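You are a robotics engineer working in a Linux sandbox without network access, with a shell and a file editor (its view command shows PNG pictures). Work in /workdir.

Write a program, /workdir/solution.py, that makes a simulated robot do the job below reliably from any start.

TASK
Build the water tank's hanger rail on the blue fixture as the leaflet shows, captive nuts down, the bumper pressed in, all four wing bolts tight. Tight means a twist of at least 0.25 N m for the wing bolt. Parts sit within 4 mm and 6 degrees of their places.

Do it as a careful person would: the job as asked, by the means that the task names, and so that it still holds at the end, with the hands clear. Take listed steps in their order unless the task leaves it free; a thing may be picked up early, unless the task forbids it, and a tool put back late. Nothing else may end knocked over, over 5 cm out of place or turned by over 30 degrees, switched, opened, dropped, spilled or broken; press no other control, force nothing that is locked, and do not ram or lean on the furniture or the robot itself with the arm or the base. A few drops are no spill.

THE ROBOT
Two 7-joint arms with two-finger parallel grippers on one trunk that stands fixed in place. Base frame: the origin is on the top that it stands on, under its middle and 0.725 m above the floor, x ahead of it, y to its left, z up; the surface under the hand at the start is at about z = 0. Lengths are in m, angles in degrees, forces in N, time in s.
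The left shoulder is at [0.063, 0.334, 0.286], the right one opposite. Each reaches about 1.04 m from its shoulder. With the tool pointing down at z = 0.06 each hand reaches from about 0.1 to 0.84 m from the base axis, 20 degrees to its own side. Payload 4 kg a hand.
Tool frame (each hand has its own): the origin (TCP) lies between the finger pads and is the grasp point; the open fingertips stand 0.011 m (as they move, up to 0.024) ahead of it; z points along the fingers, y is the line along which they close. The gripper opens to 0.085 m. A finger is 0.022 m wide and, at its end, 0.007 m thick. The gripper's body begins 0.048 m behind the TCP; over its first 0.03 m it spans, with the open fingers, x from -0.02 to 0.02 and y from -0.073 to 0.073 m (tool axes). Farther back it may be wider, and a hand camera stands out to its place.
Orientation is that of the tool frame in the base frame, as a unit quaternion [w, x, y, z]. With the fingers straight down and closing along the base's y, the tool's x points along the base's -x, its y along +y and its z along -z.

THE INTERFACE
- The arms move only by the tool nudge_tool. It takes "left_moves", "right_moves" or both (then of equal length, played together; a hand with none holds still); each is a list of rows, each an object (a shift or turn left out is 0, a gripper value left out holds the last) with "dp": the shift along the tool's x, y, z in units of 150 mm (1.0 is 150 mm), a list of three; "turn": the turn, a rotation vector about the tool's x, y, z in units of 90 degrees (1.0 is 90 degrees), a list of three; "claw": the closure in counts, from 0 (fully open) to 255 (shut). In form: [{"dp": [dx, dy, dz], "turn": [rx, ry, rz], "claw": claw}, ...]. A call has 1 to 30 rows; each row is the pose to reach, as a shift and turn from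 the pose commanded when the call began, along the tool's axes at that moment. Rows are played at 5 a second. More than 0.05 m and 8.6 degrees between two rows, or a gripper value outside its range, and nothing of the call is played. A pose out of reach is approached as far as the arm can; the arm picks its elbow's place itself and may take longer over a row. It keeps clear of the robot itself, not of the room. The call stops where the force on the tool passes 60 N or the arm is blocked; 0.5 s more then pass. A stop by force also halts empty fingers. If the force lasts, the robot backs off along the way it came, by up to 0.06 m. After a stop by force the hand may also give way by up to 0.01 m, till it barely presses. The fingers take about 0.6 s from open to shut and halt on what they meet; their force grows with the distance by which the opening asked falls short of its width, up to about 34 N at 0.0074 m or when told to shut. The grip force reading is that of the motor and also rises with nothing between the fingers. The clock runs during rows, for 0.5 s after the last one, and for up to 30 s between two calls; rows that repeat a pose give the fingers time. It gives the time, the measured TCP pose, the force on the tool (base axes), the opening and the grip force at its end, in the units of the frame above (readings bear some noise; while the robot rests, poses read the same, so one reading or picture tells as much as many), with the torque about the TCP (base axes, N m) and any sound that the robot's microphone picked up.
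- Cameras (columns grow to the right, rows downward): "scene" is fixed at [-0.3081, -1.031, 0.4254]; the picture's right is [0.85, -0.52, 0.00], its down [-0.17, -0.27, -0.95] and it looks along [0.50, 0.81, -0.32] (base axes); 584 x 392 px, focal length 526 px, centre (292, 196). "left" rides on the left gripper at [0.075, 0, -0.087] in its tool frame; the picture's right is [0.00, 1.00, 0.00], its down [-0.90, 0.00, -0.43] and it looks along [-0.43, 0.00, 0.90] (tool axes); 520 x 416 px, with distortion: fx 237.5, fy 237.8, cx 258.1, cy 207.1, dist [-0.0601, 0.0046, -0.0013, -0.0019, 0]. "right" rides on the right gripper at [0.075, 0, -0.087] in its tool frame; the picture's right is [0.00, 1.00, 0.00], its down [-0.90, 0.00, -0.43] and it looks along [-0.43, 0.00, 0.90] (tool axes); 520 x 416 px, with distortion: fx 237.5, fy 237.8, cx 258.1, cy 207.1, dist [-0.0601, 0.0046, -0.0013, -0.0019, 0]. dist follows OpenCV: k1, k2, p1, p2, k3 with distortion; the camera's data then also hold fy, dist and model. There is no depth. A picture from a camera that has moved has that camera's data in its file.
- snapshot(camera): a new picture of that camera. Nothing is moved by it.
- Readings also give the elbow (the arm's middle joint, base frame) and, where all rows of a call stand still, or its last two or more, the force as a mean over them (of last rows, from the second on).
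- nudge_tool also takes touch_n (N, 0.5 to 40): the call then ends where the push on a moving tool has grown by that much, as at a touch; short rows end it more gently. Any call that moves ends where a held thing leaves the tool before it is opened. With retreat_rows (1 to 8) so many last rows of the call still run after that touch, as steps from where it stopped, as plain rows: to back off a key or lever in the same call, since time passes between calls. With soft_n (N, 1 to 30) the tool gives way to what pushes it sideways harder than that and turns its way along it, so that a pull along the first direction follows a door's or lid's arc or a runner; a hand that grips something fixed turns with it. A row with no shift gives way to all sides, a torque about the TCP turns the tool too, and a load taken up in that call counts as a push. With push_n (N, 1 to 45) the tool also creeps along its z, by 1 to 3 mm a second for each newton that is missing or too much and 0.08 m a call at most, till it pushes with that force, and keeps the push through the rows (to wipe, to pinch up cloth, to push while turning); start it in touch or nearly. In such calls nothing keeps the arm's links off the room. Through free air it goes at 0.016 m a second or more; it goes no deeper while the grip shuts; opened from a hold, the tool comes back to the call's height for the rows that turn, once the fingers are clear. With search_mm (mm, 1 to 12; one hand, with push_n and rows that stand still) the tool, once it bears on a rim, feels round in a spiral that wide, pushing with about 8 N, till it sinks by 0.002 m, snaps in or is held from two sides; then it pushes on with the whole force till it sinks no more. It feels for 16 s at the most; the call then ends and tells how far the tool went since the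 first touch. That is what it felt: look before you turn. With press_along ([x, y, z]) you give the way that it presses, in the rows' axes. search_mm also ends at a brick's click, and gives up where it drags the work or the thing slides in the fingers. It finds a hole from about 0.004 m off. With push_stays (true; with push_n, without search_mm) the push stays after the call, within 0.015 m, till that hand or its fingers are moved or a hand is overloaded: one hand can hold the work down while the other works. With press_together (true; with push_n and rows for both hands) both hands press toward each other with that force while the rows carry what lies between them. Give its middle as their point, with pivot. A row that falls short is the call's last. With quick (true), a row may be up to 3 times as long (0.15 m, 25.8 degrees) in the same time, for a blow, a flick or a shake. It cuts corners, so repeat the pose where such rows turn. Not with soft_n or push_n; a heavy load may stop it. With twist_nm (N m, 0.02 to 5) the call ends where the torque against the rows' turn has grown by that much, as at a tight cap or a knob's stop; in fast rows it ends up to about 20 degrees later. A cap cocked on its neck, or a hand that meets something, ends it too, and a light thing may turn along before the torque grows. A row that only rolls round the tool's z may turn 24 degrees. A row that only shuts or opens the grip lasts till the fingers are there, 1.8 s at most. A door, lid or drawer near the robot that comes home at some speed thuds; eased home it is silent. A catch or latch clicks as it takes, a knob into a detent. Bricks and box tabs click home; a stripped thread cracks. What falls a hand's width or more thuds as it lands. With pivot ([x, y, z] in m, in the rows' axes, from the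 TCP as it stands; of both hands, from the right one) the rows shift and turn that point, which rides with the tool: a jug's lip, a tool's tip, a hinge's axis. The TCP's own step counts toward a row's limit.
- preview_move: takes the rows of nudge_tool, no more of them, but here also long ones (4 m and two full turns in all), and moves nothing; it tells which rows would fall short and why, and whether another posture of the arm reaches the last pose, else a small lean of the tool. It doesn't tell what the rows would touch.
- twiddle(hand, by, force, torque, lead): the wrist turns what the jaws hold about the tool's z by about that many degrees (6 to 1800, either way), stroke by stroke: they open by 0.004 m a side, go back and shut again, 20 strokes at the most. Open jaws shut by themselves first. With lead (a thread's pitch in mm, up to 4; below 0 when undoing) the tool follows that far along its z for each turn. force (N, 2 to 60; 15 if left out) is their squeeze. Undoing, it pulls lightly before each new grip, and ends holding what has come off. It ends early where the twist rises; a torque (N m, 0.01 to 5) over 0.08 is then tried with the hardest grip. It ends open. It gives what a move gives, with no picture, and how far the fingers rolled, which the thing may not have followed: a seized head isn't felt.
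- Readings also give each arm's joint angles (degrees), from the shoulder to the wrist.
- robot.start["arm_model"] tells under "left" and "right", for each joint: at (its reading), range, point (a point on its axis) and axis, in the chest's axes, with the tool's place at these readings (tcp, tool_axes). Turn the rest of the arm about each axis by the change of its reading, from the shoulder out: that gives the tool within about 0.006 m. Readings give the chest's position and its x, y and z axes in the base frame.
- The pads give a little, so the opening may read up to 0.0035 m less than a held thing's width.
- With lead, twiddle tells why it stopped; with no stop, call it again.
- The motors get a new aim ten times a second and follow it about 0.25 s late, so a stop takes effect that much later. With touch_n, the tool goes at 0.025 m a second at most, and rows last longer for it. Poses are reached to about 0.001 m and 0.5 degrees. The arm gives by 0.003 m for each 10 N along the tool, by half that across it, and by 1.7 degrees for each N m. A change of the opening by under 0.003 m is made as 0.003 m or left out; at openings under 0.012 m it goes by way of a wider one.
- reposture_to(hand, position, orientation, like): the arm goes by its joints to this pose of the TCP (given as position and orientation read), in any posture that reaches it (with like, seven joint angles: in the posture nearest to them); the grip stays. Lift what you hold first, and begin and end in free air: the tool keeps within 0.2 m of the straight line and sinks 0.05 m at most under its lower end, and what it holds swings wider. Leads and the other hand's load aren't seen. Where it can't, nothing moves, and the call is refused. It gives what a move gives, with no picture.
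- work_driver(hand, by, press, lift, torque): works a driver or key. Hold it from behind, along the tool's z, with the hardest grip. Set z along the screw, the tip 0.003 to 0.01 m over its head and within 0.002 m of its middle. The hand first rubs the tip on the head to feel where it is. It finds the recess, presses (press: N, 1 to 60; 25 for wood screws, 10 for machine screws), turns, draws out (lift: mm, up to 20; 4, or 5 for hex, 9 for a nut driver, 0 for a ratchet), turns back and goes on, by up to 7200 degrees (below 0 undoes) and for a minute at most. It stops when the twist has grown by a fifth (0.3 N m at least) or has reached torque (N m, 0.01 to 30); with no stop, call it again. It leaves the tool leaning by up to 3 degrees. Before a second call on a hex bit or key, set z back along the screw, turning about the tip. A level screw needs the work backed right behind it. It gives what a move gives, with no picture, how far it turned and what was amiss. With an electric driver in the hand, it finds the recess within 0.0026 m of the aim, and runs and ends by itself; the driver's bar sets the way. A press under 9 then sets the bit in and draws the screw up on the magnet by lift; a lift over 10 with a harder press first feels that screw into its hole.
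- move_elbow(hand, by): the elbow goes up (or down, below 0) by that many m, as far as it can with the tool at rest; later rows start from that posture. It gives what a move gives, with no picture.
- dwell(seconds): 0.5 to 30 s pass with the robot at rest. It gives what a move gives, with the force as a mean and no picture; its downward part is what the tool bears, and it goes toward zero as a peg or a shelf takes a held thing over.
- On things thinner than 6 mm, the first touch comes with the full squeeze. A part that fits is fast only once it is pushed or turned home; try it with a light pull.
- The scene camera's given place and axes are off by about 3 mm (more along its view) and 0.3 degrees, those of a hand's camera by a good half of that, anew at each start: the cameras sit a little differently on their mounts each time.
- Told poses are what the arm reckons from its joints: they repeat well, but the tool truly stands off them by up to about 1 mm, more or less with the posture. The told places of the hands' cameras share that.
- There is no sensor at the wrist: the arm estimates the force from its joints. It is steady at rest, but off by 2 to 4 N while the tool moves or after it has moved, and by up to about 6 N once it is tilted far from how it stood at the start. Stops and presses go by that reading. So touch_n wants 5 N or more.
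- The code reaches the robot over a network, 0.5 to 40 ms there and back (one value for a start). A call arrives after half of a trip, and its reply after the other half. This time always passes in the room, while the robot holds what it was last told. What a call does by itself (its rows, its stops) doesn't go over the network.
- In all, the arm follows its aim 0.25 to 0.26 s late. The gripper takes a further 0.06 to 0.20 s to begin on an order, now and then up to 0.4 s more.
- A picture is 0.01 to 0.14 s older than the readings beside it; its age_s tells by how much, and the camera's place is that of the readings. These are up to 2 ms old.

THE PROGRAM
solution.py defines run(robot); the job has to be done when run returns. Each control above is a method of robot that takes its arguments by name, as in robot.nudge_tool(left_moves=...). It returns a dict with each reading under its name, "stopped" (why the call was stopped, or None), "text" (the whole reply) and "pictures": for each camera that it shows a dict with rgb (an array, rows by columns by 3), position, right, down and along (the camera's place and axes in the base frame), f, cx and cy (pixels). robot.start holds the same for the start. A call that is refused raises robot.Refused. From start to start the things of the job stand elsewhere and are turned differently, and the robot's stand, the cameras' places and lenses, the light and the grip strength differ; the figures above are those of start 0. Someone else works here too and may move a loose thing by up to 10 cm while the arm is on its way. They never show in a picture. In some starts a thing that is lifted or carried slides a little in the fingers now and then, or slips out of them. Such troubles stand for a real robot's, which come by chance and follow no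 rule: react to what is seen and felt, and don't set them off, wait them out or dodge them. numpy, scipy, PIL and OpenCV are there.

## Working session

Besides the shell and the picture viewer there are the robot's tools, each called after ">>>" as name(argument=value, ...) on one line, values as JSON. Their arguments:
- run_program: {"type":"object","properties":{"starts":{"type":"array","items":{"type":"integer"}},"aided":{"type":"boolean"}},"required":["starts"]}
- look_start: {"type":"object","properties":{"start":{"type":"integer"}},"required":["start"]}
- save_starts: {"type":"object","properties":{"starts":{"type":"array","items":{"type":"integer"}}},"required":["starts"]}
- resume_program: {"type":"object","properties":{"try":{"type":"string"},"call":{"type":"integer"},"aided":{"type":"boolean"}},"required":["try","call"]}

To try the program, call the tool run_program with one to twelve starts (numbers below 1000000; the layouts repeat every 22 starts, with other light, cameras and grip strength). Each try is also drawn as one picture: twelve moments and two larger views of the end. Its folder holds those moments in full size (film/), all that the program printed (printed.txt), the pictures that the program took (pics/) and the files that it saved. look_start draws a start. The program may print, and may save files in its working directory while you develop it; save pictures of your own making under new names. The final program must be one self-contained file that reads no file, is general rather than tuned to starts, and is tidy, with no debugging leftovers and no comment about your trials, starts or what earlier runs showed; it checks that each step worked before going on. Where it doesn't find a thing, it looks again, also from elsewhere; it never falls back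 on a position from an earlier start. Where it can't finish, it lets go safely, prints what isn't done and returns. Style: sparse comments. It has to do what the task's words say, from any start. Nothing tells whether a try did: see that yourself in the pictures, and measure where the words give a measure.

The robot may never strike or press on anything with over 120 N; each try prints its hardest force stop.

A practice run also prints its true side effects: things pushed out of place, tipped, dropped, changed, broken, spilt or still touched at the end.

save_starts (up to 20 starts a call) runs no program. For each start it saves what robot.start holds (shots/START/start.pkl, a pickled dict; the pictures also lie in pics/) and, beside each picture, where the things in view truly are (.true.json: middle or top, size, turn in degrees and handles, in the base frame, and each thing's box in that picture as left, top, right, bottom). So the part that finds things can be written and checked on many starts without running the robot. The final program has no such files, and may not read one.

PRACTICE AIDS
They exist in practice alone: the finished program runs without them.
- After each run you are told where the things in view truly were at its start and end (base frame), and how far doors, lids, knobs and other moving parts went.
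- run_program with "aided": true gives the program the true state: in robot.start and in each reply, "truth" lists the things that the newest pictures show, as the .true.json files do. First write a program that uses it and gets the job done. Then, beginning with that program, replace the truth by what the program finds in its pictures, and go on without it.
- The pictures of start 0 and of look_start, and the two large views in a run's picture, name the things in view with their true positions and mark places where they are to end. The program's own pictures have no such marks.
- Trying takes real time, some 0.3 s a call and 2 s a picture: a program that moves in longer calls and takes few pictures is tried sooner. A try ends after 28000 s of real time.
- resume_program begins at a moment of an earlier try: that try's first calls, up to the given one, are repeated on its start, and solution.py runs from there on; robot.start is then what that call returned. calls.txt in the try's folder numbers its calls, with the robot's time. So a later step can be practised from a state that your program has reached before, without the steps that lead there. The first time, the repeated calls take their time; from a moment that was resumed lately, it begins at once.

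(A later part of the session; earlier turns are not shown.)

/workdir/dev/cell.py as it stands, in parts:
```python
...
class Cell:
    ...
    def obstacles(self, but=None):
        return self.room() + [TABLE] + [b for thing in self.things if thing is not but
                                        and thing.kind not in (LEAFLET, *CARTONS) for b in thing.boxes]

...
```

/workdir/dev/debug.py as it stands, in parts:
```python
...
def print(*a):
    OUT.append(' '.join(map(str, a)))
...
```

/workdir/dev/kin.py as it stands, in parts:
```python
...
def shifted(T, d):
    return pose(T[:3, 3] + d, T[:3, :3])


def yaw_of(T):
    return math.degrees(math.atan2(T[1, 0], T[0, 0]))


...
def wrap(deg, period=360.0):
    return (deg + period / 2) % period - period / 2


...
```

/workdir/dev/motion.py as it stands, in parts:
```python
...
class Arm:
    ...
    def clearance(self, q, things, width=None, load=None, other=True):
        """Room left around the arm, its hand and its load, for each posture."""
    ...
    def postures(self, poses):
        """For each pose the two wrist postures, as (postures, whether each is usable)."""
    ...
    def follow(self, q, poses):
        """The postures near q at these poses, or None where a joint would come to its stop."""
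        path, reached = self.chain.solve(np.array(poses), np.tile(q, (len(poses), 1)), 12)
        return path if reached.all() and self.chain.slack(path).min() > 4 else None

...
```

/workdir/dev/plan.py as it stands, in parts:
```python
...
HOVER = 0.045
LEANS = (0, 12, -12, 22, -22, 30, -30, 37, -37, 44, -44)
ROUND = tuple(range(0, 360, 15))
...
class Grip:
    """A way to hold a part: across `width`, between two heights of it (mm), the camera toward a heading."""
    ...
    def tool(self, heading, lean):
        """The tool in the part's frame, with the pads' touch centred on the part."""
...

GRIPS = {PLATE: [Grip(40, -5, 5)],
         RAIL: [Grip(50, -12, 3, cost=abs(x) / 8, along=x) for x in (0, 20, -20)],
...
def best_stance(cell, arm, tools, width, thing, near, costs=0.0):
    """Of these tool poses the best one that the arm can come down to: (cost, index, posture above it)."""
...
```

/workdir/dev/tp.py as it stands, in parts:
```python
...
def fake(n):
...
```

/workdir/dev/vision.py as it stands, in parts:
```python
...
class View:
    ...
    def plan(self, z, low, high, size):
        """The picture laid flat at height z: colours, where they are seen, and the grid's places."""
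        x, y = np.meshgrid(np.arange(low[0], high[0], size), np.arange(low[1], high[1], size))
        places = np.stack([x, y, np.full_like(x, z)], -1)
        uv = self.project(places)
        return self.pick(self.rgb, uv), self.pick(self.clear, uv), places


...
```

```bash
cd /workdir; cat > /tmp/q.py <<'E'
import sys; sys.argv=['x']
exec(open('/workdir/dev/tp.py').read().split("if __name__")[0])
for n in range(22):
    c=fake(n); y=c.fixture.T[1,3]; o='%2d %s'%(n,'A' if y<0 else 'B')
    for kind in (PAD,BRACKET):
        for t in c.of(kind):
            ok=''
            for arm in c.arms:
                found=None
                for lean in LEANS:
                    for g in GRIPS[kind]:
                        if found is None and best_stance(c,arm,[t.T@g.tool(h,lean) for h in g.headings],g.wide,t,arm.joints): found='%s%d@%d'%(arm.name[0],lean,g.along*1000)
                ok+=(found or '-')+' '
            o+=' | %s %3.0f %4.0f %4.0f %-16s'%(kind.name[:3],t.T[0,3]*1000,(t.T[1,3]-y)*1000,wrap(yaw_of(t.T)-90,180),ok)
    print(o)
E
python3 /tmp/q.py
```

```text
 0 A | pad 347  294   -1 l0@0 r0@0        | pad 407  300   -1 l0@-25 r0@-25    | bra 285 -299    7 l22@-30 r0@0     | bra 423 -338   19 - r0@0          
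 1 B | pad 321  314  -12 l0@0 r30@25      | pad 420  350    5 l0@-52 -         | bra 328 -251   -7 l0@0 r0@0        | bra 427 -326  -18 l30@0 r30@0     
 2 B | pad 302  222   23 l0@0 r22@25      | pad 409  177    1 - -              | bra 298 -303   -3 l0@0 r0@0        | bra 394 -281    1 l0@0 r0@0       
 3 A | pad 320  289  -10 l0@0 r0@0        | pad 430  324  -18 - -              | bra 302 -278   24 l22@-30 r0@0     | bra 421 -292    5 - -             
 4 B | pad 319  313   14 l0@0 r37@25      | pad 416  310  -26 - -              | bra 331 -282   17 l0@0 r0@0        | bra 421 -324    8 l0@0 r0@0       
 5 A | pad 328  285   -2 l0@0 r0@0        | pad 440  337    2 - -              | bra 338 -297   -2 l30@-30 r0@0     | bra 417 -314  -19 - r0@30         
 6 B | pad 328  327    5 l0@0 r37@25      | pad 397  322   -3 l0@0 -           | bra 312 -260  -14 l0@0 r0@0        | bra 435 -311   13 - -             
 7 B | pad 347  342   -2 l0@0 r37@52      | pad 430  239   -2 - -              | bra 307 -269   13 l0@0 r0@0        | bra 403 -310  -11 l0@0 r0@0       
 8 A | pad 336  231  -11 l0@0 r0@0        | pad 432  258    7 - -              | bra 262 -355   -7 l37@-30 r0@0     | bra 379 -318   -4 - r0@0          
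 9 B | pad 295  356   20 l0@0 r44@52      | pad 416  302  -21 - -              | bra 309 -314   20 l0@0 r0@0        | bra 416 -324   11 l0@0 r0@0       
10 A | pad 331  339   -4 l0@0 r0@0        | pad 413  333   11 l0@-25 r0@-25    | bra 268 -358   -1 l30@-30 r0@0     | bra 370 -257   19 l22@-30 r0@0    
11 A | pad 347  307    3 l0@0 r0@0        | pad 441  336    2 - -              | bra 341 -256   -2 l22@-30 r0@0     | bra 411 -316   -4 - r0@0          
12 B | pad 275  364  -17 l0@0 r37@25      | pad 397  353  -20 l0@0 r37@52      | bra 342 -320    4 l0@0 r0@0        | bra 407 -318    0 l0@0 r0@0       
13 A | pad 304  330    0 l0@0 r0@0        | pad 394  279  -17 - -              | bra 250 -320  -13 l30@-30 r0@0     | bra 368 -268    2 l22@-30 r0@0    
14 B | pad 286  346   24 l0@0 r44@52      | pad 432  303   14 l30@-52 -        | bra 286 -265   13 l0@0 r0@0        | bra 405 -326   -6 l0@0 r0@0       
15 A | pad 277  334  -12 l0@0 r0@0        | pad 372  374   18 l0@0 r0@0        | bra 245 -313    5 l22@-30 r0@0     | bra 322 -305   -7 l30@-30 r0@0    
16 B | pad 323  288   12 l0@0 r30@52      | pad 400  327   -5 l0@0 -           | bra 309 -313   -5 l0@0 r0@0        | bra 409 -332  -13 l0@0 r0@0       
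17 A | pad 320  303   12 l0@0 r0@0        | pad 404  341   -2 l0@0 r0@0        | bra 324 -314  -12 l30@-30 r0@0     | bra 446 -302    2 - -             
18 B | pad 331  345  -14 l0@0 r37@25      | pad 412  330    8 l0@0 -           | bra 313 -301  -38 l0@0 r0@0        | bra 407 -295    2 l0@0 r0@0       
19 A | pad 333  279    3 l0@0 r0@0        | pad 416  311   -7 - -              | bra 274 -275   17 l22@-30 r0@0     | bra 356 -311    5 l44@30 r0@0     
20 A | pad 330  303   -4 l0@0 r0@0        | pad 419  341    1 l22@-52 -        | bra 296 -308   -3 - r0@0           | bra 432 -323    5 - r12@0         
21 B | pad 294  334   17 l0@0 r37@52      | pad 400  305  -13 l0@-25 -         | bra 316 -312    5 l0@0 r0@0        | bra 391 -305   11 l0@0 r0@0       
```

```bash
cd /workdir; cat > /tmp/q.py <<'E'
import sys; sys.argv=['x']
exec(open('/workdir/dev/tp.py').read().split("if __name__")[0])
for n in (10,19):
    c=fake(n); y=c.fixture.T[1,3]
    for kind in (BUSH,PLATE):
        for t in c.of(kind):
            ok=''
            for arm in c.arms:
                f=[lean for lean in LEANS for g in GRIPS[kind] if best_stance(c,arm,[t.T@g.tool(h,lean) for h in g.headings],g.wide,t,arm.joints)]
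                ok+=' %s%s'%(arm.name[0],f)
            print(n,kind.name,np.round(t.T[:2,3]*1000),round(yaw_of(t.T)),ok)
E
python3 /tmp/q.py; cat dev/tv.py dev/pv.py
```

```text
10 bush [  83. -415.] -105  l[] r[]
10 bush [  68. -467.] -105  l[] r[-22, -30, -37, -44]
10 bush [  54. -519.] -105  l[] r[12, -12, 22, -22, -30, -37, -44]
10 bush [  40. -571.] -105  l[] r[0, 12, -12, 22, -22, 30, -30, 37, -37, 44, -44]
10 anchor plate [172. 234.] -112  l[-37, -44] r[12, -12, 22, -22, 30, -30, 37, -37, 44]
10 anchor plate [139. 150.] -112  l[12] r[0, 12, -12, 22, -22, -30]
10 anchor plate [247. 204.] -112  l[12, -12, 22, -22, 30, -30, -37, -44] r[0, 12, -12, 22, -22, 30, -30, 37, 44]
10 anchor plate [214. 120.] -112  l[0, 12, -12, 22, -22, 30, -30, 37, -37, 44, -44] r[0, 12, -12, 22, -22, 30, -30, 37, -37]
19 bush [ 100. -458.] -78  l[] r[-22, -30, -37, -44]
19 bush [ 111. -511.] -78  l[] r[12, -12, 22, -22, -30, -37, -44]
19 bush [ 123. -564.] -78  l[] r[0, 12, -12, 22, -22, 30, -30, 37, -37, 44, -44]
19 bush [ 134. -616.] -78  l[] r[0, 12, -12, 22, -22, 30, -30, 37, -37, 44, -44]
19 anchor plate [120. 148.] -70  l[-12, -22, -30, -37] r[0, 12, -12, 22, -22, 30, -30, 37, -37]
19 anchor plate [151.  63.] -70  l[] r[]
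19 anchor plate [195. 175.] -70  l[-12, -22, -30, -37, -44] r[0, 12, -12, 22, -22, 30, -30, 37, -37, 44, -44]
19 anchor plate [226.  91.] -70  l[0, -12, -22, -30, -37, -44] r[0, 12, -12, 22, -22, 30, -30, 37, -37, 44, -44]
"""offline harness for the vision code"""
import pickle, json, sys, time
src=''.join(open(f'/workdir/dev/{n}.py').read() for n in ('kin','solids','shapes','vision'))
exec(src)
class FakeArm:
    def __init__(s,name): s.name=name; s.white=None; s.mount=np.eye(4); s.load=[]
def load(run):
    L=pickle.load(open(f'/workdir/runs/{run}/log.pkl','rb'))
    arms={h:FakeArm(h) for h in HANDS}; out=[]
    for l in L:
        if isinstance(l,tuple):
            p=l[2]; cam=l[1]
            if cam=='scene': out.append(None); continue
            a=arms[cam]
            if len(l)>4: a.tool,_,a.width=l[4][cam]
            else:
                u,_,vt=np.linalg.svd(np.array([p[k] for k in ('right','down','along')],float).T)
                a.tool=pose(p['position'],u@vt)@inv(CAMERA); a.width=0.085
        else:
            a=arms[l['cam']]; a.tool=l['tool']; a.width=l['width']; p=l['picture']
        out.append(View(p,a))
    return out
def truth(s):
    th={}
    for c in ['scene','right','left']:
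        for t in json.load(open(f'/workdir/shots/{s}/pics/000_{c}.true.json'))['things']: th[(t['name'],tuple(t['centre']))]=t
    return list(th.values())
def draw(view,items,fx=2,crop=None,gain=170,label='',mask=True):
    a=np.clip(view.rgb[:,:,::-1]*gain,0,255)
    if mask: a=a+(1-view.clear[...,None])*np.array([40,0,0])
    a=np.ascontiguousarray(cv2.resize(np.clip(a,0,255).astype(np.uint8),None,fx=fx,fy=fx,interpolation=cv2.INTER_CUBIC))
    for kind,T in items:
        _,uv,out=view.outline(kind,inv(view.camera)@T)
        for u in (uv+0.5)*fx-0.5: cv2.circle(a,(int(round(u[0]*16)),int(round(u[1]*16))),12,(0,255,0),-1,cv2.LINE_AA,4)
    if crop is not None:
        c,w,h=crop
        a=cv2.getRectSubPix(a,(int(w*fx),int(h*fx)),(float(c[0]*fx),float(c[1]*fx)))
    cv2.putText(a,label,(5,15),0,0.5,(0,255,255),1)
    return a
def tile(ims,cols,out='/tmp/a.png'):
    ims=list(ims)
    while len(ims)%cols: ims.append(ims[0]*0)
    cv2.imwrite(out,np.vstack([np.hstack(ims[i:i+cols]) for i in range(0,len(ims),cols)]))
def fmt(T): return '(%.1f %.1f %.1f | %.1f t%.1f)'%(*(T[:3,3]*1000),wrap(yaw_of(T)+90,180)-90,tilt_of(T))
def calibrated(run):
    V=load(run)
    c=[(spot(FIXTURE,v,0,(0.18,-0.22),(0.24,0.25),1),v) for v in V[:2]]
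    (sc,T),v=max(((a[0],v) for a,v in c if a),key=lambda a:a[0][0])
    T,met,n=fit(FIXTURE,T,[v],(5,5,0,0,0,5))
    calibrate(V[6:10],T); W,_=calibrate(V[10:14],T)
    return V,W
def nearest(th,name,T):
    c=[t for t in th if name in t['name']]
    if not c: return '?'
    t=min(c,key=lambda t:np.hypot(*(np.array(t['centre'][:2])-T[:2,3])))
    d=(T[:2,3]-t['centre'][:2])*1000
    return '[%.1f %.1f %.1f]'%(*d,wrap(yaw_of(T)-t['yaw'],180)) if np.hypot(*d)<15 else '[-]'
KINDS = {k.name:k for k in [FIXTURE, RACK, BOARD, BLOCK, LEAFLET, PLATE, RAIL, BUMPER, PAD, BRACKET, BUSH, BOLT]}
def job(run):
    L=pickle.load(open(f'/workdir/runs/{run}/log.pkl','rb')); last={l['cam']:l for l in L}; out=[]
    arms={h:FakeArm(h) for h in HANDS}
    for l in L:
        a=arms[l['cam']]; a.tool=l['tool']; a.width=l['width']; a.white=last[l['cam']]['white']; a.mount=last[l['cam']]['mount']; a.load=l['load']
        v=View(l['picture'],a); v.fits=[(KINDS[n],T) for n,T in l['fits']]; v.log=l; out.append(v)
    return out
"""pv.py RUN "[idx]" scale cols [crop w,h] [nofit]: pictures of a job run with their fits"""
exec(open('/workdir/dev/tv.py').read())
V=job(sys.argv[1]); fx=float(sys.argv[3]); ims=[]
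crop=eval(sys.argv[5]) if len(sys.argv)>5 else None
for i in eval(sys.argv[2]):
    ims.append(draw(V[i],[] if len(sys.argv)>6 else V[i].fits,fx,crop and ((260,crop[2] if len(crop)>2 else 215),*crop[:2]),label='p%d c%d'%(i,V[i].log['call']),mask=False))
tile(ims,int(sys.argv[4]))
```

```bash
cd /workdir; python3 - <<'E'
def sub(f,a,b):
    s=open(f).read(); assert a in s,(f,a); open(f,'w').write(s.replace(a,b))
sub('dev/plan.py','LEANS = (0, 12, -12, 22, -22, 30, -30, 37, -37, 44, -44)','LEANS = (0, 12, -12, 22, -22, 30, -30, 37, -37, 44, -44, 52, -52, 60, -60)')
sub('dev/plan.py','PLATE: [Grip(40, -5, 5)],','PLATE: [Grip(40, -5, 5), Grip(58, -2, 5, (90, 270), cost=3)],')
E
python3 /tmp/q.py | head -12 | cut -c1-170; grep -n "def \|^class " dev/motion.py | head -0
```

```text
10 bush [  83. -415.] -105  l[] r[]
10 bush [  68. -467.] -105  l[] r[-22, -30, -37, -44, -52, -60]
10 bush [  54. -519.] -105  l[] r[12, -12, 22, -22, -30, -37, -44, -52, -60]
10 bush [  40. -571.] -105  l[] r[0, 12, -12, 22, -22, 30, -30, 37, -37, 44, -44, 52, -52, 60, -60]
10 anchor plate [172. 234.] -112  l[-22, -30, -37, -37, -44, -44, -52, -52] r[0, 12, -12, -12, 22, 22, -22, -22, 30, 30, -30, -30, 37, 37, -37, -37, 44, 44, -44, 52, 52, 
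10 anchor plate [139. 150.] -112  l[12, 12, -12, -22, -30, -37, -44, -52] r[0, 0, 12, 12, -12, -12, 22, 22, -22, -22, 30, -30, -30, 37, -37, 44, -44, 52, -52, 60]
10 anchor plate [247. 204.] -112  l[12, -12, -12, 22, -22, -22, 30, -30, -30, -37, -37, -44, -44, -52] r[0, 0, 12, 12, -12, -12, 22, 22, -22, -22, 30, 30, -30, -30, 37, 3
10 anchor plate [214. 120.] -112  l[0, 0, 12, 12, -12, -12, 22, 22, -22, -22, 30, -30, -30, 37, -37, -37, 44, -44, -44, -52, -52] r[0, 0, 12, 12, -12, -12, 22, 22, -22, -
19 bush [ 100. -458.] -78  l[] r[-22, -30, -37, -44, -52, -60]
19 bush [ 111. -511.] -78  l[] r[12, -12, 22, -22, -30, -37, -44, -52, -60]
19 bush [ 123. -564.] -78  l[] r[0, 12, -12, 22, -22, 30, -30, 37, -37, 44, -44, 52, -52, 60, -60]
19 bush [ 134. -616.] -78  l[] r[0, 12, -12, 22, -22, 30, -30, 37, -37, 44, -44, 52, -52, 60, -60]
```

```bash
cd /workdir; cat > /tmp/q.py <<'E'
import sys; sys.argv=['x']
exec(open('/workdir/dev/tp.py').read().split("if __name__")[0])
c=fake(10); t=c.of(BUSH)[0]; g=GRIPS[BUSH][0]
for arm in c.arms:
  for lean in (0,12,-12,22,-22,30,-30,37,-37,44,-44,52,-52,60,-60):
    tools=[t.T@g.tool(h,lean) for h in g.headings]
    q,us=arm.postures(tools); o=[]
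    for i,j in zip(*np.nonzero(us)):
        a=arm.clearance(q[i,j],c.obstacles(t),g.wide,[],False)[0]; b=arm.clearance(q[i,j],[TABLE],g.wide,[],False)[0]
        path=arm.follow(q[i,j],[shifted(tools[i],z*UP) for z in (0.015,0.04,0.08,0.12)])
        o.append((round(a*1000),round(b*1000),round(yaw_of(tools[i])),None if path is None else round(1000*arm.clearance(path,c.obstacles(t),g.wide,[],False).min())))
    print(arm.name,lean,sorted(o,key=lambda a:-a[0])[:5])
E
python3 /tmp/q.py
```

```text
left 0 []
left 12 [(-49, -49, -150, None), (-57, -57, -135, -67), (-57, -57, -120, -63), (-63, -63, -30, None), (-69, -69, -105, -71)]
left -12 [(-49, -49, 30, None), (-57, -57, 45, -67), (-57, -57, 60, -66), (-63, -63, 150, None), (-69, -69, 75, -84)]
left 22 [(-49, -49, -150, -63), (-57, -57, -120, -65), (-58, -58, -135, -67), (-59, -59, -15, None), (-60, -60, -30, -67)]
left -22 [(-49, -49, 30, -63), (-57, -57, 60, -65), (-58, -58, 45, -67), (-59, -59, 165, None), (-60, -60, 150, -67)]
left 30 [(-38, -38, -165, None), (-47, -47, -150, -54), (-56, -56, -120, -69), (-57, -57, -30, -73), (-58, -58, -135, -69)]
left -30 [(-38, -38, 15, None), (-47, -47, 30, -54), (-54, -54, 150, -69), (-56, -56, 60, -69), (-58, -58, 45, -69)]
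left 37 [(-34, -34, -165, None), (-46, -46, -150, -49), (-58, -58, -135, -61), (-59, -59, -15, -67), (-62, -62, -30, -75)]
left -37 [(-34, -34, 15, None), (-46, -46, 30, -49), (-58, -58, 45, -61), (-59, -59, 165, -67), (-61, -61, 75, -76)]
left 44 [(-30, -30, -165, None), (-45, -45, -150, -46), (-58, -58, -135, -57), (-58, -58, -135, -57), (-62, -62, -15, -60)]
left -44 [(-30, -30, 15, None), (-45, -45, 30, -46), (-58, -58, 45, -57), (-58, -58, 45, -57), (-62, -62, 165, -60)]
left 52 [(-43, -43, -150, -43), (-43, -43, -150, -43), (-58, -58, -135, -56), (-58, -58, -135, -56), (-70, -70, -90, -94)]
left -52 [(-43, -43, 30, -43), (-43, -43, 30, -43), (-58, -58, 45, -56), (-58, -58, 45, -56), (-71, -71, 60, -71)]
left 60 [(-39, -39, -150, -37), (-39, -39, -150, -37), (-58, -58, -135, -56), (-58, -58, -135, -56), (-71, -71, -120, -71)]
left -60 [(-39, -39, 30, -37), (-39, -39, 30, -37), (-58, -58, 45, -56), (-58, -58, 45, -56), (-71, -71, 60, -71)]
right 0 []
right 12 []
right -12 []
right 22 []
right -22 []
right 30 []
right -30 []
right 37 []
right -37 [(1, 1, -105, -1), (1, 1, -45, -1), (-3, 7, -90, 5), (-3, -3, -120, -7), (-4, -4, -30, -8)]
right 44 []
right -44 [(2, 2, -105, -1), (-2, 2, -45, -1), (-2, -2, -120, -6), (-3, 8, -90, 1), (-3, -3, -30, -7)]
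right 52 []
right -52 [(-3, -1, -120, -5), (-4, 10, -90, -3), (-5, -5, -15, -11), (-5, -5, -135, -9), (-6, 4, -105, 0)]
right 60 []
right -60 [(-3, -3, -135, -8), (-11, -4, -15, -10), (-13, -13, -150, -16), (-14, 0, -30, -5), (-14, -14, 0, -18)]
```

>>> look_start(start=10)

```text
clock: 0.0
left_position: [0.5431, -0.0089, 0.294]
left_orientation: [0.0, 0.0, 1.0, -0.001]
left_ft_force: [0.0, 0.0, 0.0]
left_torque: [0.0, 0.0, 0.0]
left_grip_width: 0.0853
left_grasp_force: 0.0
left_joint angles: [27.8, 42.2, -18.2, 48.6, 12.1, 90.5, 138.7]
left_elbow: [0.3112, 0.2039, 0.5988]
right_position: [0.0648, -0.8015, 0.2663]
right_orientation: [0.0, 0.0, 1.0, 0.0]
right_ft_force: [0.0, 0.0, 0.0]
right_torque: [0.0, 0.0, 0.0]
right_grip_width: 0.0853
right_grasp_force: 0.1
right_joint angles: [-81.8, 24.1, 11.7, 83.7, -5.0, 72.8, -86.0]
right_elbow: [0.079, -0.502, 0.6698]
chest position: [-0.0, 0.0001, 0.2858]
chest axes: [[1.0, 0.0, 0.0], [0.0, 1.0, 0.0], [0.0, 0.0, 1.0]]
pictures: runs/018_start10/pics/000_scene.png, runs/018_start10/pics/000_right.png, runs/018_start10/pics/000_left.png
```

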